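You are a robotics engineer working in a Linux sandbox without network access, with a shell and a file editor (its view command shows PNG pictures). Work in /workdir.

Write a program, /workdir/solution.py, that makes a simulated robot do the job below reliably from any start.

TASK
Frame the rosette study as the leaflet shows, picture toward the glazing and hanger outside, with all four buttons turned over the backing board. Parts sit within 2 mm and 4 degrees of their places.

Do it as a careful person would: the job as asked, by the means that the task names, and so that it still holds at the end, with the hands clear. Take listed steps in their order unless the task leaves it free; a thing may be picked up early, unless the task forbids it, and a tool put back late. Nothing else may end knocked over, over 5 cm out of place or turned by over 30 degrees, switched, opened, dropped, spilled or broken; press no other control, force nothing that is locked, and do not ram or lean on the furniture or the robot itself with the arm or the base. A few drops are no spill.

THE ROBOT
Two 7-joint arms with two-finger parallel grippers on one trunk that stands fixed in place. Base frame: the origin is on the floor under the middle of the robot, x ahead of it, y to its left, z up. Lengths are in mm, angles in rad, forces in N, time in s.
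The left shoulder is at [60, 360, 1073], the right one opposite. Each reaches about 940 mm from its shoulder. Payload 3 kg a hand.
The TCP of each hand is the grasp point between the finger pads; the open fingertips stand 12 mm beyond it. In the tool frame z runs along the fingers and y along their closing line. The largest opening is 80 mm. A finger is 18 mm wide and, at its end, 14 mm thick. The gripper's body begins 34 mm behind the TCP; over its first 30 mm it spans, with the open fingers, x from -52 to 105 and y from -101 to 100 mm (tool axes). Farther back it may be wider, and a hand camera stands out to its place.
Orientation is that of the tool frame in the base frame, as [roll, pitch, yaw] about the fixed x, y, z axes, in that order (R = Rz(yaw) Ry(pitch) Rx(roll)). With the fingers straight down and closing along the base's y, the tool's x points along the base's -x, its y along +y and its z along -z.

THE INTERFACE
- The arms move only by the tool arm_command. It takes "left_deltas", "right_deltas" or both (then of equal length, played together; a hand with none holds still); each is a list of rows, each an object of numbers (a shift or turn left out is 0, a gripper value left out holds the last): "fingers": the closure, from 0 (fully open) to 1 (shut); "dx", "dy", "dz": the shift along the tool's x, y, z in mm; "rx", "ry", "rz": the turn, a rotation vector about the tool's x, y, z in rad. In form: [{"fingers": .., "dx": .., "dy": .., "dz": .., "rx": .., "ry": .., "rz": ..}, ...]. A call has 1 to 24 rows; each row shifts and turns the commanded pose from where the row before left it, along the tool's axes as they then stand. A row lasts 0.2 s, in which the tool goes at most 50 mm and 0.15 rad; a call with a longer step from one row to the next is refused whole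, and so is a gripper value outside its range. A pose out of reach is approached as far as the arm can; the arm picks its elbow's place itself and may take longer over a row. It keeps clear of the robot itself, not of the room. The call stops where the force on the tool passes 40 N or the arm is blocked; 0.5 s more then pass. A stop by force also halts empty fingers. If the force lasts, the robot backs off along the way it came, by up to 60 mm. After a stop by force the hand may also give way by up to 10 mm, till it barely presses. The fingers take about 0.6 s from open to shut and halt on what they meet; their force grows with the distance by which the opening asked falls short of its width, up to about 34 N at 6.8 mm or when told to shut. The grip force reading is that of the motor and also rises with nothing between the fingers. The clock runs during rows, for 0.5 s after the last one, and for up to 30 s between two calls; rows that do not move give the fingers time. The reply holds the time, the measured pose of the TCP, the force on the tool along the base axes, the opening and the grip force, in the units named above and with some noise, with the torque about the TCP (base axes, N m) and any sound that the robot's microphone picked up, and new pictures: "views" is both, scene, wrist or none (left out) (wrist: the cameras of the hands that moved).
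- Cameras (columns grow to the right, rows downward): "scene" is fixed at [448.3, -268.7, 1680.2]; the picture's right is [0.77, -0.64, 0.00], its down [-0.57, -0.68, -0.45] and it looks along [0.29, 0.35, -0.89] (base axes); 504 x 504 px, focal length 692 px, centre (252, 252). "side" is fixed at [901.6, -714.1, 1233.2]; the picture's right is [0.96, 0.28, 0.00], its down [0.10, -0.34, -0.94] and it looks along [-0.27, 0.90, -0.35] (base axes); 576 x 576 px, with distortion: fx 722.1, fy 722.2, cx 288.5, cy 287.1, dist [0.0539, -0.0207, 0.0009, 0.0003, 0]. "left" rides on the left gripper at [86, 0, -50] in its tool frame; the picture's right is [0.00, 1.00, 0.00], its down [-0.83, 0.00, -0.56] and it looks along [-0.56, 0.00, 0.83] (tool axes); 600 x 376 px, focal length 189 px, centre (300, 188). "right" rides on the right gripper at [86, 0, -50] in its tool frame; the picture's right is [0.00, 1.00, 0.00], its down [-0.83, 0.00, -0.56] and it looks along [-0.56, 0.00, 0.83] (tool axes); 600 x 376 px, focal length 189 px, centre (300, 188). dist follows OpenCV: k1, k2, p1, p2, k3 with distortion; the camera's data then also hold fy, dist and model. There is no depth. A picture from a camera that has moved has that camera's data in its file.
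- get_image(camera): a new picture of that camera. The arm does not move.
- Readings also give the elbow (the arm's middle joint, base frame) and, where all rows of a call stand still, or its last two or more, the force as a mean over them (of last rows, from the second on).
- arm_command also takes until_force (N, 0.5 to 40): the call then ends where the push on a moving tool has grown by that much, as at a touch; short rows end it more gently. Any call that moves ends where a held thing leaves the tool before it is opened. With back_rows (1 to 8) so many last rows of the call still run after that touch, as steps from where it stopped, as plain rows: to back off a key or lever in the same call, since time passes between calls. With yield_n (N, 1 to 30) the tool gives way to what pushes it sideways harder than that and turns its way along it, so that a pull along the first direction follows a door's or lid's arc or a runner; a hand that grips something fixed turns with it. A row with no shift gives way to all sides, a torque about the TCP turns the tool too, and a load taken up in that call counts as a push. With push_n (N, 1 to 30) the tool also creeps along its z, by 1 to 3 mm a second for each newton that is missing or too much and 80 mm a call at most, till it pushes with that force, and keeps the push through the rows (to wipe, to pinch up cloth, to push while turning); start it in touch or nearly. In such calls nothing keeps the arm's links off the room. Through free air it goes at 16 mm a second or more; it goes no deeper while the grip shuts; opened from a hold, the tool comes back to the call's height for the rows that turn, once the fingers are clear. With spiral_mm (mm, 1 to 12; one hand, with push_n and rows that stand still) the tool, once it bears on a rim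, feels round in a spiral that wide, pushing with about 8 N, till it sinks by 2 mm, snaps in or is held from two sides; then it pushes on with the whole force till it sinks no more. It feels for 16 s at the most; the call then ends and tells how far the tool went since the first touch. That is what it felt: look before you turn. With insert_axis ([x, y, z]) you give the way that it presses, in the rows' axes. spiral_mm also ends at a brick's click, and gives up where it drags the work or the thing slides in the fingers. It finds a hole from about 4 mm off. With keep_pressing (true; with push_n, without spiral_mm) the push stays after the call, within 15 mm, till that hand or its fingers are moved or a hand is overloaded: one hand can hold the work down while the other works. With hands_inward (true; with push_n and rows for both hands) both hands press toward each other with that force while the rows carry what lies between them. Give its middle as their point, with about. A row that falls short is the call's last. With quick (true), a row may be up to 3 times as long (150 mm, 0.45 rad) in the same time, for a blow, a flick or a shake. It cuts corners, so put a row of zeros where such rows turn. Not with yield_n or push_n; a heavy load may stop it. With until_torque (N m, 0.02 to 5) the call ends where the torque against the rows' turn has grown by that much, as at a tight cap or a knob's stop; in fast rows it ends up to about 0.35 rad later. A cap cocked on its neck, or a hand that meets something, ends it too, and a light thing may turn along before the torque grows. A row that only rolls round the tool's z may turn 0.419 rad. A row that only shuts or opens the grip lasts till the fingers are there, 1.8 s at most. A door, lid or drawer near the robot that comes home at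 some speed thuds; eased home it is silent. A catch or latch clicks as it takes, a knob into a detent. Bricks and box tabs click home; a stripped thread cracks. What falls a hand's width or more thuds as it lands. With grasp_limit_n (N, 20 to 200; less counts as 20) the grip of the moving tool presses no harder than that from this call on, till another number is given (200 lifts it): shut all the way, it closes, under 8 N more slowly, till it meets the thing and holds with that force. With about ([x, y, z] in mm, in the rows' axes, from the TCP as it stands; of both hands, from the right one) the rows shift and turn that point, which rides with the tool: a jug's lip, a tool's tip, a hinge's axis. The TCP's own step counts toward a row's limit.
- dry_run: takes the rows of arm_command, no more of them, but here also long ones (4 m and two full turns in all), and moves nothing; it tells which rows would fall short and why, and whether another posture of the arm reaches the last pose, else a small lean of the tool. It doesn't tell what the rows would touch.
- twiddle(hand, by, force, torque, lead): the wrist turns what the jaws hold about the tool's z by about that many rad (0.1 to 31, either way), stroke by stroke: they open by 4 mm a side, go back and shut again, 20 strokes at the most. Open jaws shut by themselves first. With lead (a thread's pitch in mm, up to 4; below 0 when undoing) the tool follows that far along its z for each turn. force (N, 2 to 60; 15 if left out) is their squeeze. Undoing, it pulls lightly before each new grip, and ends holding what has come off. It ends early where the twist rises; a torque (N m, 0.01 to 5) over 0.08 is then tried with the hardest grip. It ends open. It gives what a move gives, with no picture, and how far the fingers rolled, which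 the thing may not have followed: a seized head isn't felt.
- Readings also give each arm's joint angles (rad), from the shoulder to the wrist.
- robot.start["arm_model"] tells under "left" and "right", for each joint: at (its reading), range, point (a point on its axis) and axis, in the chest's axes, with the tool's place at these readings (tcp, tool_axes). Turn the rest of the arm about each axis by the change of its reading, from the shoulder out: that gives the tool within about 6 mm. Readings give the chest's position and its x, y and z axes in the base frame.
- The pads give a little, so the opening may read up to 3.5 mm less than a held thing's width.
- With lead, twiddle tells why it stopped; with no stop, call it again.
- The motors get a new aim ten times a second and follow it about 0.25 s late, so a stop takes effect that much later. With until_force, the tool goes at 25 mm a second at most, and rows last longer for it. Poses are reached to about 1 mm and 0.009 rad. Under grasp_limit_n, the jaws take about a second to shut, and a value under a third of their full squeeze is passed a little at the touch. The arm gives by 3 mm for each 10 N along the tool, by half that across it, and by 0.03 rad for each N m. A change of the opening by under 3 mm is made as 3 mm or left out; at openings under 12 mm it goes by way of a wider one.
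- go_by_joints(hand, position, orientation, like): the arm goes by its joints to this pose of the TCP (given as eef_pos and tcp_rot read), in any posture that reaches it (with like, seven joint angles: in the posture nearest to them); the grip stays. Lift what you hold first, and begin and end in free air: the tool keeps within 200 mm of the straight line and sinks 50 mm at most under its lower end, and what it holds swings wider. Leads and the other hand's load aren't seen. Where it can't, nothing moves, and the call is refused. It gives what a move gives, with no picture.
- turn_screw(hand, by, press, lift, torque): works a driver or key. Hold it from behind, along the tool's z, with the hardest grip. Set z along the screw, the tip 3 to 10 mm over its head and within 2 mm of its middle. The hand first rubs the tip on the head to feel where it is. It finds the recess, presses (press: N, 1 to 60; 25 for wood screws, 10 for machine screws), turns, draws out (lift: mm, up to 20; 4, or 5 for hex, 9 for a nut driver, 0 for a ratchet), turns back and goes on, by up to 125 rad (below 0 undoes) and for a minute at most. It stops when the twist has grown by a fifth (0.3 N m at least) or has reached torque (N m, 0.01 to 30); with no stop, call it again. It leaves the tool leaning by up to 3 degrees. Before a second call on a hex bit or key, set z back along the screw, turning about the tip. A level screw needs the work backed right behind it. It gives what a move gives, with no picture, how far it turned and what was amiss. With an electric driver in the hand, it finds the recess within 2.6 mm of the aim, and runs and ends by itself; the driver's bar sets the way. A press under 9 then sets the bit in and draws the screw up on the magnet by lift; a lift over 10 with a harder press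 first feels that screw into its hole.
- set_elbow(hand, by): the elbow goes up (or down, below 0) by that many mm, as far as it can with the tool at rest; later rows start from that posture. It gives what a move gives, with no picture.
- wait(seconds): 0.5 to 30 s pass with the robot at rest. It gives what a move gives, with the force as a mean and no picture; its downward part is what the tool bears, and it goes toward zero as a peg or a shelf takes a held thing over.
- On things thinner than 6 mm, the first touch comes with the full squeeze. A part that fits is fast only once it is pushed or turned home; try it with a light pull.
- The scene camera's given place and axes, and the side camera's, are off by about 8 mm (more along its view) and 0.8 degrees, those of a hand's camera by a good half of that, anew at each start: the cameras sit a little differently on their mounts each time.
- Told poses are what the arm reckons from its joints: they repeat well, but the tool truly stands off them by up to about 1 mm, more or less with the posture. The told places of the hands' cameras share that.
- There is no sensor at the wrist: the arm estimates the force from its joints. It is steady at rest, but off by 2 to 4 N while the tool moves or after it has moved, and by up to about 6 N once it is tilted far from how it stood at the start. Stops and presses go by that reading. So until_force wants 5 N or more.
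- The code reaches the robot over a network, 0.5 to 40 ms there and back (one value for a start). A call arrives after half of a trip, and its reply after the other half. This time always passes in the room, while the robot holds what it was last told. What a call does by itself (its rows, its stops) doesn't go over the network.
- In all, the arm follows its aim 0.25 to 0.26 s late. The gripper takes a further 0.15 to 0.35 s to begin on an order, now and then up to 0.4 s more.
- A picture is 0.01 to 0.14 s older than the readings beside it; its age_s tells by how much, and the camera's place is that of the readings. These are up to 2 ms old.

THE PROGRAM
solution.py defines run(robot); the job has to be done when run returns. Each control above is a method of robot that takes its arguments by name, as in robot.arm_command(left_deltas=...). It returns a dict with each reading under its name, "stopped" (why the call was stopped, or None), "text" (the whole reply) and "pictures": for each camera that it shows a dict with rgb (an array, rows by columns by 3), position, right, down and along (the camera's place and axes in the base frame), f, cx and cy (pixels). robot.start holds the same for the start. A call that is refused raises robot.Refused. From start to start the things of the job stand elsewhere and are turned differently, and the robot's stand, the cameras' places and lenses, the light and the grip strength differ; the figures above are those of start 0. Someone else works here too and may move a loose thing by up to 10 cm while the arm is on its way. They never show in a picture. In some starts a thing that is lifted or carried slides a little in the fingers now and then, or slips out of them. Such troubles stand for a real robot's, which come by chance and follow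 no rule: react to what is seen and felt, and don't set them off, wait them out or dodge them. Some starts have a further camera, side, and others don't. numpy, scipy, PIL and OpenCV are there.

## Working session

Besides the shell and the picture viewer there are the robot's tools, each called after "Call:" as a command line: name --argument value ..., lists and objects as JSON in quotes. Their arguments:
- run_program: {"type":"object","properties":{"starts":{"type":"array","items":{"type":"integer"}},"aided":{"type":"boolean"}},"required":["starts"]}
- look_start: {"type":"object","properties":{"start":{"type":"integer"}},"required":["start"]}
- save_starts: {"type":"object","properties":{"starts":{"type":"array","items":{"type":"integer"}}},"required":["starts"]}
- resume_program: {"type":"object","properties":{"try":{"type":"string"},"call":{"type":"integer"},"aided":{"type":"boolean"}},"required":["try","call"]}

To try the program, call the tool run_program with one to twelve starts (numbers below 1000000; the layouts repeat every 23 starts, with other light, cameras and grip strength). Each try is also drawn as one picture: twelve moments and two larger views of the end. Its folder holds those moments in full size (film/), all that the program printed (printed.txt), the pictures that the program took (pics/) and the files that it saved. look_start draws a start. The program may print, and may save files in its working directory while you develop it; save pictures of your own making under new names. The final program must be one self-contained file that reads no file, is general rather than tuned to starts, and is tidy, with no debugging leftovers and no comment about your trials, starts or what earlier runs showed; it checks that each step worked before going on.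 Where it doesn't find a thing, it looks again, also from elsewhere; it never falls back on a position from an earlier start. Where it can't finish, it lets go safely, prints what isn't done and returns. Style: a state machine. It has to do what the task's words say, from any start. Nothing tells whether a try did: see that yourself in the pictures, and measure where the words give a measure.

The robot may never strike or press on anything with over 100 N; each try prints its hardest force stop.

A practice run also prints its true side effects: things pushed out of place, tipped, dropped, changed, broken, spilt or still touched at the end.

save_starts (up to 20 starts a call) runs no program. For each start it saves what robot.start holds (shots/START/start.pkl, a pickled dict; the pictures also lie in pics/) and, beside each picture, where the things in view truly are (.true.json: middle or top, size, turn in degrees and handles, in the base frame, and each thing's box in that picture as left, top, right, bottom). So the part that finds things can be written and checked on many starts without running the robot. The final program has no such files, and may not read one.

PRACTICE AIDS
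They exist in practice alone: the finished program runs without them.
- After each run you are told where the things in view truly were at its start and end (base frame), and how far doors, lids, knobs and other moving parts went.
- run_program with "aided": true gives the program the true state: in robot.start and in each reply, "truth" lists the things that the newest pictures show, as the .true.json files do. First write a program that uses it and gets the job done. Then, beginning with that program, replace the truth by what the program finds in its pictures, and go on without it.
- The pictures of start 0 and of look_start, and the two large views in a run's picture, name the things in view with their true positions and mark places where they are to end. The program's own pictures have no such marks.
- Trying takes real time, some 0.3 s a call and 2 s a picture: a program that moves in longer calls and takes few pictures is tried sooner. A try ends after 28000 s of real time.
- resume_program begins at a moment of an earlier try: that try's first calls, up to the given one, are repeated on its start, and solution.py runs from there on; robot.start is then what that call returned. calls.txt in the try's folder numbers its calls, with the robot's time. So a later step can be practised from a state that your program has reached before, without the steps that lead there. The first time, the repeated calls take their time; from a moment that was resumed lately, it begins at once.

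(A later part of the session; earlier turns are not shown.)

```bash
cd /workdir && cat src/a_geometry.py src/b_things.py
```

```text
"""Frame the rosette study: pane, mount, study and backing board, then the four buttons.

A hand takes each sheet from the rack by its top edge and stands it in the frame's rebate.  The fingers
open, the hand's camera checks how the sheet leans there, and it is lowered on one finger like a lid.
Each button is pinched by its fin, pressed down and twisted over the board.  A rack or frame that is
out of reach or hemmed in is first drawn aside, and put back at the end.  A sheet that slips from the
fingers is looked for, and taken up again or slid into the frame where it lies so that this can be done.

Lengths are in mm, angles in degrees, and poses are 4 x 4 matrices in the base frame.
"""
import itertools
from collections import Counter
from contextlib import contextmanager, suppress
from dataclasses import dataclass, field, replace
from enum import Enum, auto

import cv2
import numpy as np
from scipy.optimize import least_squares
from scipy.spatial.transform import Rotation


# ---------------------------------------------------------------------------------------- geometry

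def shift(x=0.0, y=0.0, z=0.0):
    pose = np.eye(4)
    pose[:3, 3] = x, y, z
    return pose


def turn(x=0.0, y=0.0, z=0.0):
    """The turn by a rotation vector."""
    pose = np.eye(4)
    pose[:3, :3] = cv2.Rodrigues(np.radians([float(x), float(y), float(z)]))[0]
    return pose


def nudge(six):
    return shift(*six[:3]) @ turn(*six[3:6])


def inverse(pose):
    return np.linalg.inv(pose)


def apply(pose, points):
    return np.asarray(points, float) @ pose[:3, :3].T + pose[:3, 3]


def spot(pose):
    return pose[:3, 3]


def turn_of(pose):
    return np.degrees(Rotation.from_matrix(pose[:3, :3]).as_rotvec())


def heading(vector):
    return np.degrees(np.arctan2(vector[1], vector[0]))


def lean_of(pose):
    """How far the pose's y leans from the upright toward its z."""
    return np.degrees(np.arctan2(-pose[2, 2], pose[2, 1]))


def wrap(angle, period=360):
    return (angle + period / 2) % period - period / 2


def length(vectors):
    return np.linalg.norm(vectors, axis=-1)


def unit(vectors):
    return vectors / np.maximum(length(vectors), 1e-9)[..., None]


def apart(a, b, lever=100.0):
    """How far two poses differ, with their turn counted at the end of a lever."""
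    return length(spot(a) - spot(b)) + lever * np.radians(length(turn_of(inverse(a) @ b)))


def grid(xs, ys, zs):
    return np.stack(np.meshgrid(xs, ys, zs, indexing="ij"), -1).reshape(-1, 3).astype(float)


def rectangle(half_x, half_y, z):
    """The four sides (+x, +y, -x, -y) of a level rectangle, counter-clockwise."""
    corners = np.array([[half_x, -half_y, z], [half_x, half_y, z], [-half_x, half_y, z], [-half_x, -half_y, z]])
    return np.stack([corners, np.roll(corners, -1, 0)], 1).astype(float)


class Boxes:
    """A solid made of oriented boxes."""

    def __init__(self, centres, axes, halves):
        self.centres, self.axes, self.halves = centres, axes, halves

    @classmethod
    def of(cls, *spans):
        """Each span is (x from, x to, y from, y to, z from, z to)."""
        spans = np.array(spans, float).reshape(-1, 3, 2)
        return cls(spans.mean(2), np.tile(np.eye(3), (len(spans), 1, 1)), np.ptp(spans, axis=2) / 2)

    @classmethod
    def beam(cls, start, end, radius):
        z = unit(end - start)
        x = unit(np.cross(z, np.eye(3)[np.argmin(abs(z))]))
        halves = [[radius, radius, length(end - start) / 2 + radius / 2]]
        return cls((start + end)[None] / 2, np.stack([x, np.cross(z, x), z], 1)[None], np.array(halves))

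    def __add__(self, other):
        return Boxes(np.vstack([self.centres, other.centres]), np.vstack([self.axes, other.axes]),
                     np.vstack([self.halves, other.halves]))

    def at(self, pose):
        return Boxes(apply(pose, self.centres), pose[:3, :3] @ self.axes, self.halves)

    def grown(self, margin):
        return Boxes(self.centres, self.axes, self.halves + margin)

    def corners(self):
        local = grid((-1, 1), (-1, 1), (-1, 1))[None] * self.halves[:, None]
        return (self.centres[:, None] + local @ self.axes.transpose(0, 2, 1)).reshape(-1, 3)

    def gap(self, other, enough=100.0):
        """A lower bound of the distance to another solid (separating axes); negative where they overlap."""
        offsets = other.centres[None] - self.centres[:, None]
        i, j = np.nonzero(length(offsets) - length(self.halves)[:, None] - length(other.halves) < enough)
        if not len(i):
            return enough
        mine, theirs = self.axes[i].transpose(0, 2, 1), other.axes[j].transpose(0, 2, 1)
        crossed = unit(np.cross(mine[:, :, None], theirs[:, None]).reshape(-1, 9, 3) + 1e-6)
        lines = np.concatenate([mine, theirs, crossed], 1)
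        gaps = (abs(lines @ offsets[i, j, :, None]) - abs(lines @ self.axes[i]) @ self.halves[i, :, None]
                - abs(lines @ other.axes[j]) @ other.halves[j, :, None])
        return min(enough, gaps.max(1).min())

    def hides(self, eye, points):
        """Which points lie behind this solid as seen from the eye."""
        start = (eye - self.centres)[:, None] @ self.axes
        ray = (points - eye) @ self.axes + 1e-9
        halves = self.halves[:, None] - 0.2
        a, b = (-halves - start) / ray, (halves - start) / ray
        enter, leave = np.minimum(a, b).max(2), np.maximum(a, b).min(2)
        return ((enter < leave) & (enter > 0) & (enter < 1)).any(0)

    def outline(self, eye):
        """The longer edges that show from the eye: silhouettes, and creases between broad faces."""
        lines = []
        for centre, axes, half in zip(self.centres, self.axes, self.halves):
            seen_from = (eye - centre) @ axes
            for k in np.nonzero(half > 6)[0]:
                others = [(k + 1) % 3, (k + 2) % 3]
                for signs in itertools.product((-1, 1), repeat=2):
                    faces = np.sum(signs * seen_from[others] > half[others])
                    if faces == 1 or (faces == 2 and half[others].min() > 5):
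                        middle = centre + axes[:, others] @ (signs * half[others])
                        lines.append([middle - axes[:, k] * half[k], middle + axes[:, k] * half[k]])
        return np.array(lines).reshape(-1, 2, 3)


NOTHING = Boxes.of()


# ------------------------------------------------------------------------------------------ things

TABLE_Z = 760.0
TABLE = Boxes.of((0, 2000, -1500, 1500, 0, TABLE_Z))


@dataclass(frozen=True)
class Sheet:
    """Axes of a sheet: x along its long side, y up as it stands in the rack, z out of its front.

    Its marked face, with the picture or the hanger, is 1 for the front and -1 for the rear.
    """
    name: str
    thickness: float
    colour: str
    slot: float
    lean: float
    border: float = 0.0
    marked_face: int = 0

    def solid(self):
        x, y, z, b = SHEET_X, SHEET_Y, self.thickness / 2, self.border
        if not b:
            return Boxes.of((-x, x, -y, y, -z, z))
        return Boxes.of((-x, x, y - b, y, -z, z), (-x, x, -y, b - y, -z, z),
                        (x - b, x, -y, y, -z, z), (-x, b - x, -y, y, -z, z))

    def edges(self, eye):
        """The edges of the face toward the eye, and those of the other face that show."""
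        outward = np.array([eye[0], eye[1], -eye[0], -eye[1]])
        lines = []
        for inset in {0, self.border}:
            sides = rectangle(SHEET_X - inset, SHEET_Y - inset, np.sign(eye[2]) * self.thickness / 2)
            lines += [sides, sides[(outward + inset > [SHEET_X, SHEET_Y] * 2) != bool(inset)] * [1, 1, -1]]
        return np.vstack(lines)

    def racked(self):
        """Its pose in the rack's axes."""
        return shift(0, self.slot, RACK_FLOOR) @ turn(x=90 - self.lean) @ shift(y=SHEET_Y)

    def oriented(self, view, pose, last):
        """Of the four poses with the same outline, one that shows the marks rightly and has turned least."""
        def likelihood(twin):
            patch = apply(twin, grid(range(-24, 25, 4), range(22, 39, 2), [0]))
            _, green, blue = sample(view.rgb, view.project(patch)).T + 4
            faces_eye = self.marked_face * apply(inverse(twin), spot(view.pose))[2] > 0
            return faces_eye * np.sign(np.log(green / blue).std() - 0.07) + 0.2 * np.sum(twin[:3, :3] * last[:3, :3])

        return max((pose @ turn(x=over) @ turn(z=around) for over in (0, 180) for around in (0, 180)), key=likelihood)

    def margin_spots(self):
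        """Points along the plain margin of both faces."""
        faces = (-self.thickness / 2, self.thickness / 2)
        return np.vstack([grid(range(-66, 67, 12), (-46, 46), faces), grid((-68, 68), range(-36, 37, 12), faces)])


SHEET_X, SHEET_Y = 75.0, 53.0
PANE = Sheet("glazing pane", 2.0, "clear", slot=-62, lean=2.7)
MOUNT = Sheet("window mount", 2.5, "blue", slot=-26, lean=4.6, border=17)
STUDY = Sheet("rosette study", 1.8, "pale", slot=10, lean=2.8, marked_face=1)
BACKING = Sheet("backing board", 3.0, "brown", slot=46, lean=2.7, marked_face=-1)
SHEETS = (PANE, MOUNT, STUDY, BACKING)

RACK_FLOOR, RACK_BLOCK_X, RACK_BLOCK_TOP = 8.0, 40.0, 33.0
RACK_BLOCKS = grid((-RACK_BLOCK_X, RACK_BLOCK_X), (-73, -44, -8, 28, 62), [RACK_BLOCK_TOP])
FRAME_X, FRAME_Y, FRAME_HEIGHT = 102.0, 80.0, 18.0
REBATE_X, REBATE_Y, REBATE_DEPTH, LEDGE = 76.0, 54.0, 10.7, 6.0
BUTTONS = [turn(z=90 * k) @ shift(x=(88, 66)[k % 2]) @ turn(z=90) for k in range(4)]
BUTTON_SPOTS = grid((7, 12, 17), (-1.5, 1.5), [2.5])
FIN = Boxes.of((6.5, 20, -1.5, 1.5, 0, 10.5))
FIN_RADIUS, BUTTON_TURN = 13.0, 90.0


class Thing:
    """Something that stands on the table.  Its pose is None until it has been seen."""
    name = ""
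    height = TABLE_Z
    symmetry = 360
    pose = None

    def solid(self):
        raise NotImplementedError

    def likely_poses(self, view, around, radius):
        raise NotImplementedError

    def patches(self):
        """Pairs of a colour and the points that have it."""
        raise NotImplementedError

    def edges(self, eye):
        """The edges to fit, and for each whether it is known to be darker on its left."""
        lines = self.solid().outline(eye)
        return lines, np.zeros(len(lines), bool)

    def placed(self):
        return NOTHING if self.pose is None else self.solid().at(self.pose)

    def levelled(self, pose):
        return shift(*spot(pose)[:2], self.height) @ turn(z=heading(pose[:, 0]))

    def unflipped(self, pose, like=None):
        """Of the poses that look the same, the one nearest to another (its present one, if none is given)."""
        like = next(known for known in (like, self.pose, pose) if known is not None)
        return min((pose @ turn(z=yaw) for yaw in range(0, 360, self.symmetry)), key=lambda twin: apart(twin, like))

    @contextmanager
    def supposed_at(self, pose):
        actual, self.pose = self.pose, pose
        try:
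            yield
        finally:
            self.pose = actual


class Frame(Thing):
    """The frame, face down; its origin is the middle of its back."""
    name = "picture frame"
    height = TABLE_Z + FRAME_HEIGHT
    symmetry = 180
    half_size, handle_width = (FRAME_X, FRAME_Y), 3.0

    def __init__(self):
        self.sheets, self.way_round = [], None
        self.turned = [0.0] * 4

    @contextmanager
    def supposed_with(self, sheet):
        self.sheets.append(sheet)
        try:
            yield
        finally:
            self.sheets.pop()

    def depth(self):
        """What is left of the rebate's depth."""
        return REBATE_DEPTH - sum(sheet.thickness for sheet in self.sheets)

    def solid(self):
        spans = []
        for x, y, top in ((REBATE_X + 0.8, REBATE_Y + 0.8, 0), (REBATE_X - LEDGE, REBATE_Y - LEDGE, -REBATE_DEPTH)):
            for side in (-1, 1):
                spans.append((side * x, side * FRAME_X, -FRAME_Y, FRAME_Y, -FRAME_HEIGHT, top))
                spans.append((-FRAME_X, FRAME_X, side * y, side * FRAME_Y, -FRAME_HEIGHT, top))
        return sum((FIN.at(pose) for pose in self.button_poses()), Boxes.of(*spans))

    def likely_poses(self, view, around, radius):
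        return poses_by_colour(self, view, around, radius, cell=3.0)

    def edges(self, eye):
        outward = np.array([eye[0], eye[1], -eye[0], -eye[1]])
        slope = (outward - [REBATE_X, REBATE_Y] * 2) / eye[2]
        flanks = outward > [FRAME_X, FRAME_Y] * 2
        rims = rectangle(FRAME_X - 0.2, FRAME_Y - 0.2, 0)
        walls = rectangle(REBATE_X + 0.1, REBATE_Y + 0.1, -0.8)
        shaded = np.vstack([walls[slope * self.depth() < -1.0], rims[flanks, ::-1],
                            rectangle(FRAME_X - 0.2, FRAME_Y - 0.2, -FRAME_HEIGHT)[flanks]])
        plain = [rims[~flanks], walls[slope * self.depth() > 1.0]] + [self.button_edges(eye)] * 3
        if MOUNT not in self.sheets:
            plain.append(rectangle(REBATE_X - LEDGE + 0.5, REBATE_Y - LEDGE + 0.5, -FRAME_HEIGHT)[slope < -0.1])
        lines = np.vstack([shaded] + plain)
        return lines, np.arange(len(lines)) < len(shaded)

    def button_edges(self, eye):
        lines = []
        for pose, side in itertools.product(self.button_poses(), (-1, 1)):
            z = 1.5 if side * apply(inverse(pose), eye)[1] > 4.5 else 2.6
            lines.append(apply(pose, [[-3, side * 4.7, z], [19, side * 3.85, z]]))
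        return np.array(lines)

    def patches(self):
        rim = np.vstack([grid((-90, -70, -50, -35, 35, 50, 70, 90), (-68, 68), [0]),
                         grid((-90, 90), (-50, -35, 35, 50), [0])])
        return [("dark", rim), ("brass", np.vstack([apply(pose, BUTTON_SPOTS) for pose in self.button_poses()]))]

    def shows_top_sheet(self, view):
        """Whether the rebate has the colour of the sheet that went in last."""
        points = apply(self.pose, grid(range(-60, 61, 12), (-44, 44), [-self.depth()]))
        right = view.has_colour(points[view.shows(points, self.placed())], self.sheets[-1].colour)
        return right.sum() > 0.7 * len(right)

    def button_poses(self):
        return [button @ turn(z=angle) for button, angle in zip(BUTTONS, self.turned)]

    def read_buttons(self, view):
        """Correct the angles of buttons that plainly point elsewhere; tells whether there are any."""
        before, angles = list(self.turned), np.arange(-40, 140, 2)
        for index, button in enumerate(BUTTONS):
            arc = np.array([spot(self.pose @ button @ turn(z=angle) @ shift(17, 0, 2.5)) for angle in angles])
            tips = arc + [0, 0, 6]
            brass = view.has_colour(arc, "brass") & view.has_colour(tips, "brass")
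            if view.shows(arc).all() and brass.any() and abs(np.median(angles[brass]) - before[index]) > 12:
                self.turned[index] = np.median(angles[brass])
        return self.turned != before

    def open_buttons(self):
        return [index for index, angle in enumerate(self.turned) if abs(angle - BUTTON_TURN) > 2]

    def pinch(self, index, side, angle):
        """The tool's pose when it holds a button's fin at that angle; side is 0 or 180."""
        return BUTTONS[index] @ turn(z=angle) @ shift(FIN_RADIUS, 0, 16.5) @ turn(z=side) @ DOWN

    def handles(self):
        return [self.pinch(index, side, angle) for index, angle in enumerate(self.turned) for side in (0, 180)]


class Rack(Thing):
    """The rack, with the poses of the sheets that stand in it; its y points to its back plate."""
    name = "framing rack"
    half_size, handle_width = (65, 82), 16.0

    def __init__(self):
        self.sheets = {sheet: sheet.racked() for sheet in SHEETS}

    def guesses(self, sheet, offsets):
        """Poses in which the sheet may stand in its slot, that far along it."""
        return [self.pose @ shift(x=x) @ replace(sheet, lean=share * sheet.lean).racked()
                for x in offsets for share in (1, 0.3, -0.3, -1)]

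    def take_back(self, sheet, pose):
        """Count the sheet as racked again if it stands somewhere in its slot; tells whether it does."""
        local = inverse(self.pose) @ pose
        place = shift(x=local[0, 3]) @ replace(sheet, lean=np.clip(-lean_of(local), -5, 5)).racked()
        if apart(local, place, lever=50) < 10:
            self.sheets[sheet] = place
        return sheet in self.sheets

    def body(self):
        cuts = [-82] + [sheet.slot + side * (sheet.thickness / 2 + 0.8) for sheet in SHEETS for side in (-1, 1)] + [76]
        blocks = [(x - 8, x + 8, near, far, RACK_FLOOR, RACK_BLOCK_TOP)
                  for x in (-RACK_BLOCK_X, RACK_BLOCK_X) for near, far in zip(cuts[::2], cuts[1::2])]
        return Boxes.of((-65, 65, -82, 82, 0, RACK_FLOOR), (-65, 65, 76, 82, 0, 75), *blocks)

    def solid(self):
        return sum((sheet.solid().at(place) for sheet, place in self.sheets.items()), self.body())

    def likely_poses(self, view, around, radius):
        return poses_by_edges(self, view, around, radius, cell=4.0)

    def landmarks(self):
        """Level edges along its x or y."""
        tops = [apply(place, grid((-SHEET_X, SHEET_X), [SHEET_Y], [0])).round() for place in self.sheets.values()]
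        rows = [[[x + side, -82, RACK_BLOCK_TOP], [x + side, 0, RACK_BLOCK_TOP]]
                for x in (-RACK_BLOCK_X, RACK_BLOCK_X) for side in (-8, 8)]
        return np.array(tops * 2 + rows + [[[-65, 79, 75], [65, 79, 75]]] + list(rectangle(65, 82, 6)[[0, 2, 3]]))

    def patches(self):
        return [("brown", RACK_BLOCKS)] + [(sheet.colour, apply(place, sheet.margin_spots()))
                                           for sheet, place in self.sheets.items() if sheet is not PANE]

    def handles(self):
        return [shift(*block) @ turn(z=90) @ DOWN @ turn(y=tilt) @ shift(z=1)
                for block in RACK_BLOCKS[RACK_BLOCKS[:, 1] < 0] for tilt in (0, -15, -30)]


class Fallen(Thing):
    """A sheet that is neither in the rack, the fingers nor the frame; its pose is None while there is none.

    Its beds are the lines on which its two long edges would come to rest.
    """
    sheet, beds = None, ()

    def solid(self):
        return self.sheet.solid()

    def twins(self):
        """Its pose and, if its faces are alike, the same turned over."""
        return [self.pose] + [self.pose @ turn(x=180)] * (not self.sheet.marked_face)


class Leaflet(Thing):
    """The leaflet on its easel; its origin is the middle of its foot, and it leans along y."""
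    name = "leaflet"
    BOARD = shift(z=1) @ turn(x=60)

    def solid(self):
        return Boxes.of((-211, 211, 3.5, 305, -2, 0)).at(self.BOARD)

    def likely_poses(self, view, around, radius):
        return poses_by_colour(self, view, around, radius, cell=10.0)

    def patches(self):
        paper = np.vstack([grid(range(-195, 196, 26), (16, 157, 240), [0]), grid((-100, 0), (50, 110), [0])])
        drawings = np.vstack([grid((125, 150, 175), (55, 70, 85), [0]), grid((35, 50, 65), [70], [0])])
        table = grid(range(-195, 196, 26), [-16], [0])
        return [("pale", apply(self.BOARD, paper)), ("brown", apply(self.BOARD, drawings)), ("brown", table)]
```

```bash
cd /workdir && cat src/c_vision.py src/e_scene.py
```

```text
# ------------------------------------------------------------------------------------------ vision

EDGE_FLOOR = 0.035
FOUND, GONE = 0.55, 0.4
DEPTH_STEPS = np.array([-16, -8, 0, 8, 16])


class View:
    """A picture, its camera's pose with the doubt in it, and the parts of the robot that stand in its way."""
    CHANNELS = np.array([[1 / 3, 1 / 3, 1 / 3], [1.2, -1.2, 0], [0, 0.9, -0.9]], np.float32)

    def __init__(self, camera, picture, mounting, blockers):
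        self.camera, self.blockers = camera, blockers
        self.rgb = cv2.GaussianBlur(np.asarray(picture["rgb"], np.float32), (0, 0), 0.5)
        self.tones = self.rgb @ self.CHANNELS.T
        self.told = shift(*picture["position"])
        axes = np.column_stack([picture["right"], picture["down"], picture["along"]])
        self.told[:3, :3] = Rotation.from_matrix(axes).as_matrix()
        self.focal = picture["f"]
        self.centre = np.array([picture["cx"], picture["cy"]]) - 0.5
        self.mount(mounting)

    def mount(self, mounting):
        """The mounting tells how the camera truly sits; it is None where that isn't known."""
        self.pose, self.doubt = (self.told, 1.0) if mounting is None else (self.told @ mounting, 0.02)

    def pixels(self, local):
        """The pixels of points given in the camera's axes."""
        return self.centre + self.focal * local[..., :2] / np.maximum(local[..., 2:], 1.0)

    def project(self, points):
        return self.pixels(apply(inverse(self.pose), points))

    def on_level(self, pixels, z):
        """Where the rays of pixels meet a level plane; far away for those that miss it."""
        rays = np.column_stack([(pixels - self.centre) / self.focal, np.ones(len(pixels))]) @ self.pose[:3, :3].T
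        reach = (z - self.pose[2, 3]) / (rays[:, 2] + 1e-9)
        return spot(self.pose)[:2] + rays[:, :2] * np.where(reach > 0, reach, 1e6)[:, None]

    def shows(self, points, solid=NOTHING):
        pixels = self.project(points)
        inside = ((pixels > 4) & (pixels < np.array(self.rgb.shape[1::-1]) - [5, 14])).all(1)
        return inside & ~(self.blockers + solid).hides(spot(self.pose), points)

    def has_colour(self, points, colour):
        return self.is_colour(sample(self.rgb, self.project(points)), colour)

    def is_colour(self, rgb, colour):
        red, green, blue = np.moveaxis(rgb, -1, 0) + 4
        level = np.median(self.tones[::6, ::6, 0])
        if colour == "clear":
            return red < 1.14 * green
        if colour == "blue":
            return blue > 1.12 * red
        if colour == "pale":
            return (red < 1.35 * blue) & (blue < 1.25 * red) & (green > 0.55 * level)
        if colour in ("brown", "wood"):
            return red > (1.25 if colour == "brown" else 1.6) * blue
        if colour == "brass":
            return green > 1.85 * blue
        return (green < 1.3 * level) & (green < 1.33 * blue) & (red > 1.05 * green)

    def profiles(self, pixels, along, offsets):
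        """The steps of tone across edges, relative to the brightness there: (edge, offset, channel)."""
        across = along[:, ::-1] * [1, -1]
        reach = np.arange(offsets[0] - 0.5, offsets[-1] + 0.6, 0.5)
        where = (pixels[:, None, None] + reach[:, None, None] * across[:, None, None]
                 + np.arange(-2, 3)[:, None] * along[:, None, None])
        tones = sample(self.tones, where).mean(2)
        return (tones[:, 2:] - tones[:, :-2]) / (tones[..., :1].mean(1, keepdims=True) + 15), across

    def edge_pixels(self):
        """All edge pixels and their directions."""
        tones = cv2.GaussianBlur(self.tones, (0, 0), 0.7)
        level = cv2.blur(tones[..., 0], (7, 7))[..., None] + 15
        gx, gy = (cv2.Sobel(tones, cv2.CV_32F, *order) / 8 / level for order in ((1, 0), (0, 1)))
        xx, yy, xy = (cv2.blur((a * b).sum(2), (3, 3)) for a, b in ((gx, gx), (gy, gy), (gx, gy)))
        angle = 0.5 * np.arctan2(2 * xy, xx - yy)
        strength = 1000 * np.sqrt((gx ** 2 + gy ** 2).sum(2))
        ridges = cv2.Canny((strength * np.cos(angle)).astype(np.int16), (strength * np.sin(angle)).astype(np.int16),
                           20, 40, L2gradient=True)
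        rows, columns = np.nonzero(ridges)
        angle = angle[rows, columns]
        return np.column_stack([columns, rows]).astype(float), np.column_stack([-np.sin(angle), np.cos(angle)])


def sample(image, pixels):
    count = pixels.size // 2
    block = np.resize(np.clip(pixels, -10, 5000).astype(np.float32), (count // 256 + 1, 256, 2))
    values = cv2.remap(image, block, None, cv2.INTER_CUBIC, borderMode=cv2.BORDER_REPLICATE)
    return values.reshape(-1, 3)[:count].reshape(pixels.shape[:-1] + (3,))


class Trace:
    """Points along those edges of one model that one view shows."""

    def __init__(self, view, pose, lines, shaded, hidden_by, spacing=5.0):
        counts = np.maximum(length(lines[:, 1] - lines[:, 0]) // spacing, 2).astype(int) - 1
        line = np.repeat(np.arange(len(lines)), counts)
        share = ((np.cumsum(counts)[line] - np.arange(len(line))) / (counts[line] + 1))[:, None]
        points = lines[line, 0] * (1 - share) + lines[line, 1] * share
        shown = view.shows(apply(pose, points), hidden_by)
        self.view, self.points, self.line = view, points[shown], line[shown]
        self.directions = unit(lines[:, 1] - lines[:, 0])[self.line]
        self.shaded = shaded[self.line]

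    def steps(self, local, offsets):
        """The points' pixels for a pose in the camera's axes, the steps of tone there, and the normals."""
        pixels = self.view.pixels(apply(local, self.points))
        along = unit(self.view.pixels(apply(local, self.points + self.directions)) - pixels)
        return (pixels, *self.view.profiles(pixels, along, offsets))

    def match(self, local, reach):
        """Find the likeliest edge within reach pixels of each point."""
        offsets = np.arange(-reach - 0.5, reach + 0.6, 0.5)
        pixels, steps, self.across = self.steps(local, offsets)
        strength = np.where(self.shaded[:, None] & (steps[..., 0] > 0), 0, length(steps))
        before, peak, after = strength[:, :-2], strength[:, 1:-1], strength[:, 2:]
        merit = np.sqrt(np.minimum(peak, 0.25)) * np.exp(-(offsets[1:-1] / reach) ** 2)
        merit *= (peak >= before) & (peak > after) & (peak > EDGE_FLOOR)
        best = np.arange(len(pixels)), merit.argmax(1)
        bend = np.minimum(before[best] - 2 * peak[best] + after[best], -1e-6)
        self.miss = offsets[1:-1][best[1]] + np.clip(0.25 * (before[best] - after[best]) / bend, -0.3, 0.3)
        self.found = pixels + self.miss[:, None] * self.across
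        pixels_per_mm = self.view.focal / apply(local, self.points)[:, 2]
        self.weight = np.minimum(peak[best] / 0.1, 1) * (merit[best] > 0) * 2 / (1 + pixels_per_mm ** 2)

    def misses(self, local):
        return ((self.view.pixels(apply(local, self.points)) - self.found) * self.across).sum(1)

    def hits(self, local, tolerance):
        """From 0 to 1 for each point, how near it lies to an edge."""
        self.match(local, np.ceil(tolerance))
        return (self.weight > 0) * np.maximum(0, 1 - (self.miss / tolerance) ** 2)


def fit(traces, local_poses, spread, reaches):
    """The parameters, zero give or take spread, for which local_poses lays each trace on its picture's edges."""
    spread = np.asarray(spread, float)
    scaled = np.zeros(len(spread))

    def misses(values):
        return np.concatenate([trace.misses(pose) for trace, pose in zip(traces, local_poses(values * spread))])

    for reach in reaches:
        for trace, pose in zip(traces, local_poses(scaled * spread)):
            trace.match(pose, reach)
        miss = misses(scaled)
        slopes = np.column_stack([(misses(scaled + step) - miss) / 0.01 for step in 0.01 * np.eye(len(spread))])
        change = np.zeros(len(spread))
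        for _ in range(5):
            weight = np.concatenate([trace.weight for trace in traces])
            weight = weight / (1 + ((miss + slopes @ change) / (0.25 * reach)) ** 2)
            change = -np.linalg.solve((slopes.T * weight) @ slopes + np.eye(len(spread)),
                                      (slopes.T * weight) @ miss + scaled)
        scaled += change
    return scaled * spread


def trace_thing(thing, view, pose, others):
    lines, shaded = thing.edges(apply(inverse(pose), spot(view.pose)))
    return Trace(view, pose, lines, shaded, thing.solid().at(pose) + others)


def trace_sheet(sheet, view, pose, others):
    lines = sheet.edges(apply(inverse(pose), spot(view.pose)))
    return Trace(view, pose, lines, np.zeros(len(lines), bool), others, spacing=3)


def agreement(thing, view, pose, others, tolerance=1.8, unseen=0.0):
    """From 0 to 1, how well the picture's edges and colours bear out the thing; unseen counts for hidden parts."""
    trace = trace_thing(thing, view, pose, others)
    hits = trace.hits(inverse(view.pose) @ pose, tolerance)
    lengthwise = abs(trace.directions[:, 0]) > 0.7
    edges = [(hits[part].sum() + 4 * unseen) / (part.sum() + 4) for part in (lengthwise, ~lengthwise)]
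    hidden_by = thing.solid().at(pose) + others
    shares = []
    for colour, points in thing.patches():
        points = apply(pose, points)
        right = view.has_colour(points[view.shows(points, hidden_by)], colour)
        shares.append((right.sum() + 1 + unseen) / (len(right) + 2))
    return np.sqrt(np.prod(edges)) * min(1.0, 0.15 + np.mean(shares))


def refine(thing, view, pose, others, stages=((8, 5), (3, 2, 1.5))):
    """Fit a thing that stands near the pose; gives the agreement and the pose in which it appears."""
    spread = (20, 20, *view.doubt * np.array([4, 0.3, 0.3]), 10)
    for reaches in stages:
        local, trace = inverse(view.pose) @ pose, trace_thing(thing, view, pose, others)
        pose = pose @ nudge(fit([trace], lambda p: [local @ nudge(p)], spread, reaches))
    return agreement(thing, view, pose, others), pose


def polish(thing, view, pose, others):
    """Fit again from all around the pose, in case one edge has been taken for its neighbour."""
    return best_of(refine(thing, view, pose @ shift(*step), others, [(3, 2, 1.5, 1.5)])
                   for step in grid((0, -3, 3), (0, -3, 3), [0]))


def best_of(results):
    return max(results, key=lambda result: result[0])


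def poses_by_edges(thing, view, around, radius, cell):
    """Poses at which many of the thing's landmarks lie on edges that run the same way."""
    pixels, along = view.edge_pixels()
    lines = thing.landmarks()
    levels = {}
    for z in set(lines[:, 0, 2]):
        places = view.on_level(pixels, thing.height + z)
        levels[z] = places - around[:2], unit(view.on_level(pixels + 0.2 * along, thing.height + z) - places)
    inner = int(radius / cell)
    outer = inner + int(abs(lines[..., :2]).max() / cell) + 2
    peaks = []
    for yaw in range(0, thing.symmetry, 3):
        axes = turn(z=yaw)[:2, :2]
        marks, votes = {}, 0
        for start, end in lines:
            axis, z = int(abs(end[1] - start[1]) > 1), start[2]
            if (axis, z) not in marks:
                places, ways = levels[z]
                cells = np.rint(places[abs(ways @ axes[:, 1 - axis]) < 0.2] @ axes / cell)
                cells = cells[(abs(cells) <= outer).all(1)].astype(int) + outer
                mark = np.zeros((2 * outer + 1,) * 2, np.float32)
                mark[cells[:, 1], cells[:, 0]] = 1
                marks[axis, z] = sum(cv2.dilate(mark, np.ones(size)) for size in ((3, 3), (3, 1) if axis else (1, 3)))
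            span = int(length(end - start) / cell) | 1
            sums = cv2.boxFilter(marks[axis, z], -1, (1, span) if axis else (span, 1), normalize=False)
            x, y = np.rint((start + end)[:2] / 2 / cell).astype(int) + outer
            votes = votes + sums[y - inner:y + inner + 1, x - inner:x + inner + 1]
        for _ in range(4):
            _, top, _, (x, y) = cv2.minMaxLoc(votes)
            peaks.append((top, yaw, around[:2] + axes @ [x - inner, y - inner] * cell))
            cv2.circle(votes, (x, y), 5, 0, -1)
    return distinct_poses(thing, peaks)


def poses_by_colour(thing, view, around, radius, cell):
    """Poses at which many of the thing's patches have their colours."""
    inner = int(radius / cell)
    outer = inner + int(max(length(points[:, :2]).max() for _, points in thing.patches()) / cell) + 1
    steps = np.arange(-outer, outer + 1) * cell
    marks, peaks = {}, []
    for colour, points in thing.patches():
        for z in set(points[:, 2].round()):
            level = grid(around[0] + steps, around[1] + steps, [thing.height + z])
            marks[colour, z] = (view.shows(level) * (view.has_colour(level, colour) - 0.7)).reshape(len(steps), -1)
    for yaw in range(0, thing.symmetry, 4):
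        votes = 0
        for colour, points in thing.patches():
            cells = np.rint(apply(turn(z=yaw), points)[:, :2] / cell).astype(int) + outer
            for (x, y), z in zip(cells, points[:, 2].round()):
                votes = votes + marks[colour, z][x - inner:x + inner + 1, y - inner:y + inner + 1]
        _, top, _, (y, x) = cv2.minMaxLoc(votes)
        peaks.append((top, yaw, around[:2] + np.array([x - inner, y - inner]) * cell))
    return distinct_poses(thing, peaks)[:4]


def distinct_poses(thing, peaks, count=24):
    """The best of (votes, yaw, place), without near twins."""
    kept = []
    for _, yaw, place in sorted(peaks, key=lambda peak: -peak[0]):
        if len(kept) < count and all(length(place - p) > 18 or 8 < abs(yaw - y) < thing.symmetry - 8 for y, p in kept):
            kept.append((yaw, place))
    return [shift(*place, thing.height) @ turn(z=yaw) for yaw, place in kept]


def search(thing, view, around, radius, others):
    """Look for a thing anywhere within the radius; gives the agreement and the pose."""
    poses = [shift(*nearer * unit(spot(view.pose) - spot(pose))) @ pose
             for pose in thing.likely_poses(view, around, radius) for nearer in set(np.rint(view.doubt * DEPTH_STEPS))]
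    poses.sort(key=lambda pose: -agreement(thing, view, pose, others, tolerance=4))
    return best_of(refine(thing, view, pose, others) for pose in poses[:6])


def fit_standing(sheet, view, guesses, others, play):
    """Fit a sheet that stands as high as in one of the guesses, with that play along its foot."""
    def fitted(pose):
        foot = shift(*apply(pose, [0, -SHEET_Y, 0])) @ turn(z=heading(pose[:, 0]))
        local, rest = inverse(view.pose) @ foot, inverse(foot) @ pose
        trace, spread = trace_sheet(sheet, view, pose, others), (play, 2, 0.2, 3, 0.1, 1.5)
        change = nudge(fit([trace], lambda p: [local @ nudge(p) @ rest], spread, (6, 4, 3, 2, 1.5)))
        hits = trace.hits(local @ change @ rest, 1.2)
        return hits.sum() / (len(hits) + 10), foot @ change @ rest

    _, rough = best_of(map(fitted, guesses))
    return best_of(fitted(rough @ shift(side * 1.25 * play)) for side in (0, -1, 1))


def find_sheet(sheet, view, centred, shifted, others, margin):
    """Find a standing sheet near a centred guess, unless a shifted one does better by the margin.

    Gives how well its edges show, its pose, and whether it is shifted.
    """
    proper, astray = fit_standing(sheet, view, centred, others, 0.4), fit_standing(sheet, view, shifted, others, 2.0)
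    return (*astray, True) if astray[0] > proper[0] + margin else (*proper, False)


class SheetRating:
    """Rates many poses of a sheet at once by how near its outline runs to edges and how plain its margin is."""
    WAYS = 12
    OUTLINE = np.vstack([np.linspace(*side, 7, endpoint=False) for side in rectangle(SHEET_X, SHEET_Y, 0)])

    def __init__(self, sheet, view):
        pixels, along = view.edge_pixels()
        ways, distances = self.way_of(along), []
        for way in range(self.WAYS):
            blank = np.ones(view.rgb.shape[:2], np.uint8)
            blank[tuple(pixels[abs(wrap(ways - way, self.WAYS)) <= 1].astype(int).T[::-1])] = 0
            distances.append(cv2.distanceTransform(blank, cv2.DIST_L2, 3))
        self.view, self.distances = view, np.array(distances)
        self.plain = view.is_colour(view.rgb, sheet.colour) * np.minimum(0.3 + self.distances.min(0) / 6, 1)

    def way_of(self, along):
        return np.rint(np.arctan2(along[..., 1], along[..., 0]) / np.pi * self.WAYS).astype(int) % self.WAYS

    def __call__(self, poses, tolerance):
        local = inverse(self.view.pose) @ poses
        points = np.vstack([self.OUTLINE, self.OUTLINE * [0.89, 0.84, 1]])
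        outline, margin = np.split(self.view.pixels(points @ local[:, :3, :3].mT + local[:, None, :3, 3]), 2, 1)
        along = np.roll(outline, -1, 1) - outline
        pixels = np.rint([outline + along / 2, margin]).astype(int)
        kept = np.clip(pixels, 0, np.subtract(self.plain.shape[::-1], 1))
        (x, u), (y, v), (seen, margin_seen) = kept[..., 0], kept[..., 1], (kept == pixels).all(-1)
        near = seen / (1 + (self.distances[self.way_of(along), y, x] / tolerance) ** 2)
        return (near.mean(1) + 0.1) * ((margin_seen * self.plain[v, u]).mean(1) + 0.1)


def tumbled(sixes):
    """Poses from rows of a shift and a rotation vector."""
    poses = np.tile(np.eye(4), (len(sixes), 1, 1))
    poses[:, :3, 3], poses[:, :3, :3] = sixes[:, :3], Rotation.from_rotvec(sixes[:, 3:], degrees=True).as_matrix()
    return poses


def fallen_poses(sheet, views, last):
    """Likely poses of a sheet that has fallen from its last one: the best of a random search, bred for a while."""
    ratings, random = [SheetRating(sheet, view) for view in views], np.random.default_rng(0)

    def rated(poses, tolerance):
        return np.prod([rating(poses, tolerance) for rating in ratings], 0)

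    def scatter(count, *halves):
        return tumbled(random.triangular(-1, 0, 1, (count, 6)) * halves)

    poses = (shift(*spot(last)) @ turn(z=heading(last[:, 0])) @ scatter(30000, 150, 170, 0, 0, 25, 80)
             @ scatter(30000, 0, 0, 0, 130, 0, 0))
    poses[:, 2, 3] = TABLE_Z + random.uniform(0, RACK_BLOCK_TOP, 30000) + abs(poses[:, 2, :2]) @ [SHEET_X, SHEET_Y]
    scores = rated(poses, 8)
    for count, stride in ((400, 24), (300, 18), (200, 14), (150, 10), (100, 8), (80, 6), (60, 5), (50, 3)):
        steps = scatter(80, *[stride] * 3, *[stride * 0.7] * 3)
        steps[0] = np.eye(4)
        brood = poses[np.argsort(-scores)[:count], None] @ steps
        scores = rated(brood.reshape(-1, 4, 4), 1.5 + stride / 5).reshape(count, -1)
        poses, scores = brood[range(count), scores.argmax(1)], scores.max(1)
    return poses[np.argsort(-scores)[:20]]


def fit_sheet(sheet, views, pose, others):
    """Fit a sheet freely to several views; gives how well its edges and colour show, and its pose."""
    for reaches in ((5, 3), (2, 1.5)):
        traces = [trace_sheet(sheet, view, pose, others) for view in views]
        locals_ = [inverse(view.pose) @ pose for view in views]
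        pose = pose @ nudge(fit(traces, lambda p: [local @ nudge(p) for local in locals_], [4] * 6, reaches))
    hits = np.concatenate([trace.hits(inverse(trace.view.pose) @ pose, 1.8) for trace in traces])
    lengthwise = np.concatenate([abs(trace.directions[:, 0]) > 0.7 for trace in traces])
    edges = np.sqrt(np.prod([hits[part].sum() / (part.sum() + 15) for part in (lengthwise, ~lengthwise)]))
    spots = apply(pose, sheet.margin_spots())
    right = np.concatenate([view.has_colour(spots[view.shows(spots, others)], sheet.colour) for view in views])
    return edges * min(1, 0.2 + right.sum() / (len(right) + 1)), pose


def camera_mounting(frame, views, poses, others):
    """How a hand's camera truly sits, and the frame's pose, from views that each gave a pose for the frame."""
    spread = np.array([5, 5, 8, 0.6, 0.6, 0.6, 10, 10, 3])
    corners = frame.solid().corners()[:32]

    def place(p):
        return frame.levelled(poses[0]) @ shift(*p[6:8]) @ turn(z=p[8])

    def local_poses(p):
        return [inverse(view.told @ nudge(p)) @ place(p) for view in views]

    def misses(p):
        pixels = [view.pixels(apply(local, corners)) - view.project(apply(pose, corners))
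                  for view, local, pose in zip(views, local_poses(p), poses)]
        return np.concatenate([np.ravel(pixels), p / spread])

    rough = least_squares(misses, np.zeros(9), loss="soft_l1").x
    for view in views:
        view.mount(nudge(rough))
    traces = [trace_thing(frame, view, place(rough), others) for view in views]
    fine = rough + fit(traces, lambda p: local_poses(rough + p), spread, (3, 2, 1.5, 1.5))
    for view in views:
        view.mount(nudge(fine))
    return nudge(fine), place(fine)


# ------------------------------------------------------------------------------------------- scene

SEARCH_RADIUS = 130.0


class TableMap:
    """Where pictures have shown the bare table top, and where the floor or something lying on it."""
    CELL, ORIGIN, SHAPE = 10, np.array([100, -900]), (100, 160)

    def __init__(self):
        self.points = grid(*map(range, self.SHAPE), [0]) * self.CELL + [*self.ORIGIN, TABLE_Z]
        self.evidence = np.zeros(self.SHAPE)

    def add(self, view, solid):
        votes = view.shows(self.points, solid.grown(12)) * (view.has_colour(self.points, "wood") - 0.6)
        self.evidence += votes.reshape(self.SHAPE)

    def bare(self, points):
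        cells = np.clip(np.rint((points[:, :2] - self.ORIGIN) / self.CELL).astype(int), 0, np.subtract(self.SHAPE, 1))
        return self.evidence[tuple(cells.T)] >= 0


class Scene:
    """What is known of the things on the table."""

    def __init__(self):
        self.frame, self.rack, self.leaflet = self.things = Frame(), Rack(), Leaflet()
        self.fallen, self.table = Fallen(), TableMap()

    def solid(self, without=None):
        return sum((thing.placed() for thing in (*self.things, self.fallen) if thing is not without), NOTHING)

    def is_vacant(self, pose):
        """Whether a sheet in this pose is not one of those in the rack, part of the leaflet or sunk in the table."""
        if any(length(spot(self.rack.pose @ place) - spot(pose)) < 12 for place in self.rack.sheets.values()):
            return False
        return Boxes.of((-40, 40, -25, 25, 0, 0)).at(pose).gap(self.leaflet.placed() + TABLE.grown(-10)) > 5

    def resting_line(self, start, end):
        """The ends of an edge between these points once it has sunk onto what is under it."""
        points, ground = np.linspace(start, end, 21), np.full(21, TABLE_Z)
        under = self.solid(self.fallen).grown(1).at(shift(z=-1))
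        for sunk in np.arange(points[:, 2].max() - TABLE_Z, 0, -1):
            probes = points - [0, 0, sunk]
            ground = np.where(under.hides(start + [0, 0, 1e5], probes), np.maximum(ground, probes[:, 2]), ground)
        slopes = np.outer(np.arange(-40, 41), np.linspace(-0.5, 0.5, 21))
        touching = slopes + (ground - slopes).max(1, keepdims=True)
        heights = min(touching, key=lambda line: line.mean() + 0.01 * np.ptp(line))
        return np.column_stack([points[:, :2], heights])[[0, -1]]

    def sighting(self, thing, view, hidden_by=NOTHING):
        """The agreement and the apparent pose of a thing that may have been moved since it was last seen."""
        others = self.solid(thing) + hidden_by
        score, pose = polish(thing, view, thing.pose, others)
        if score < 0.85:
            _, rough = search(thing, view, spot(thing.pose), SEARCH_RADIUS, others)
            moved_score, moved_pose = polish(thing, view, thing.unflipped(rough), others)
            if moved_score > score + 0.02:
                return moved_score, moved_pose
        return score, pose

    def locate(self, thing, view, hidden_by=NOTHING):
        """Measure the thing; gives how far it is from where it was thought to be."""
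        score, pose = self.sighting(thing, view, hidden_by)
        if score < FOUND:
            raise Trouble(f"the {thing.name} isn't in sight")
        moved, thing.pose = apart(thing.pose, pose), thing.levelled(pose)
        return moved

    def is_gone(self, thing, view):
        """Whether the view shows the thing's place without the thing."""
        _, pose = refine(thing, view, thing.pose, self.solid(thing))
        return agreement(thing, view, pose, self.solid(thing), unseen=1.0) < GONE

    def survey(self, thing, views, around, radius):
        """Search all views for the thing and take the pose on which they agree best; tells whether there is one."""
        found = [search(thing, view, around, radius, self.solid(thing)) for view in views]

        def support(result):
            return result[0] / 10 + sum(score for score, pose in found
                                        if apart(thing.unflipped(pose, result[1]), result[1]) < 50)

        sure = [result for result in found if result[0] > FOUND]
        if sure:
            thing.pose = thing.levelled(thing.unflipped(max(sure, key=support)[1]))
        return bool(sure)
```

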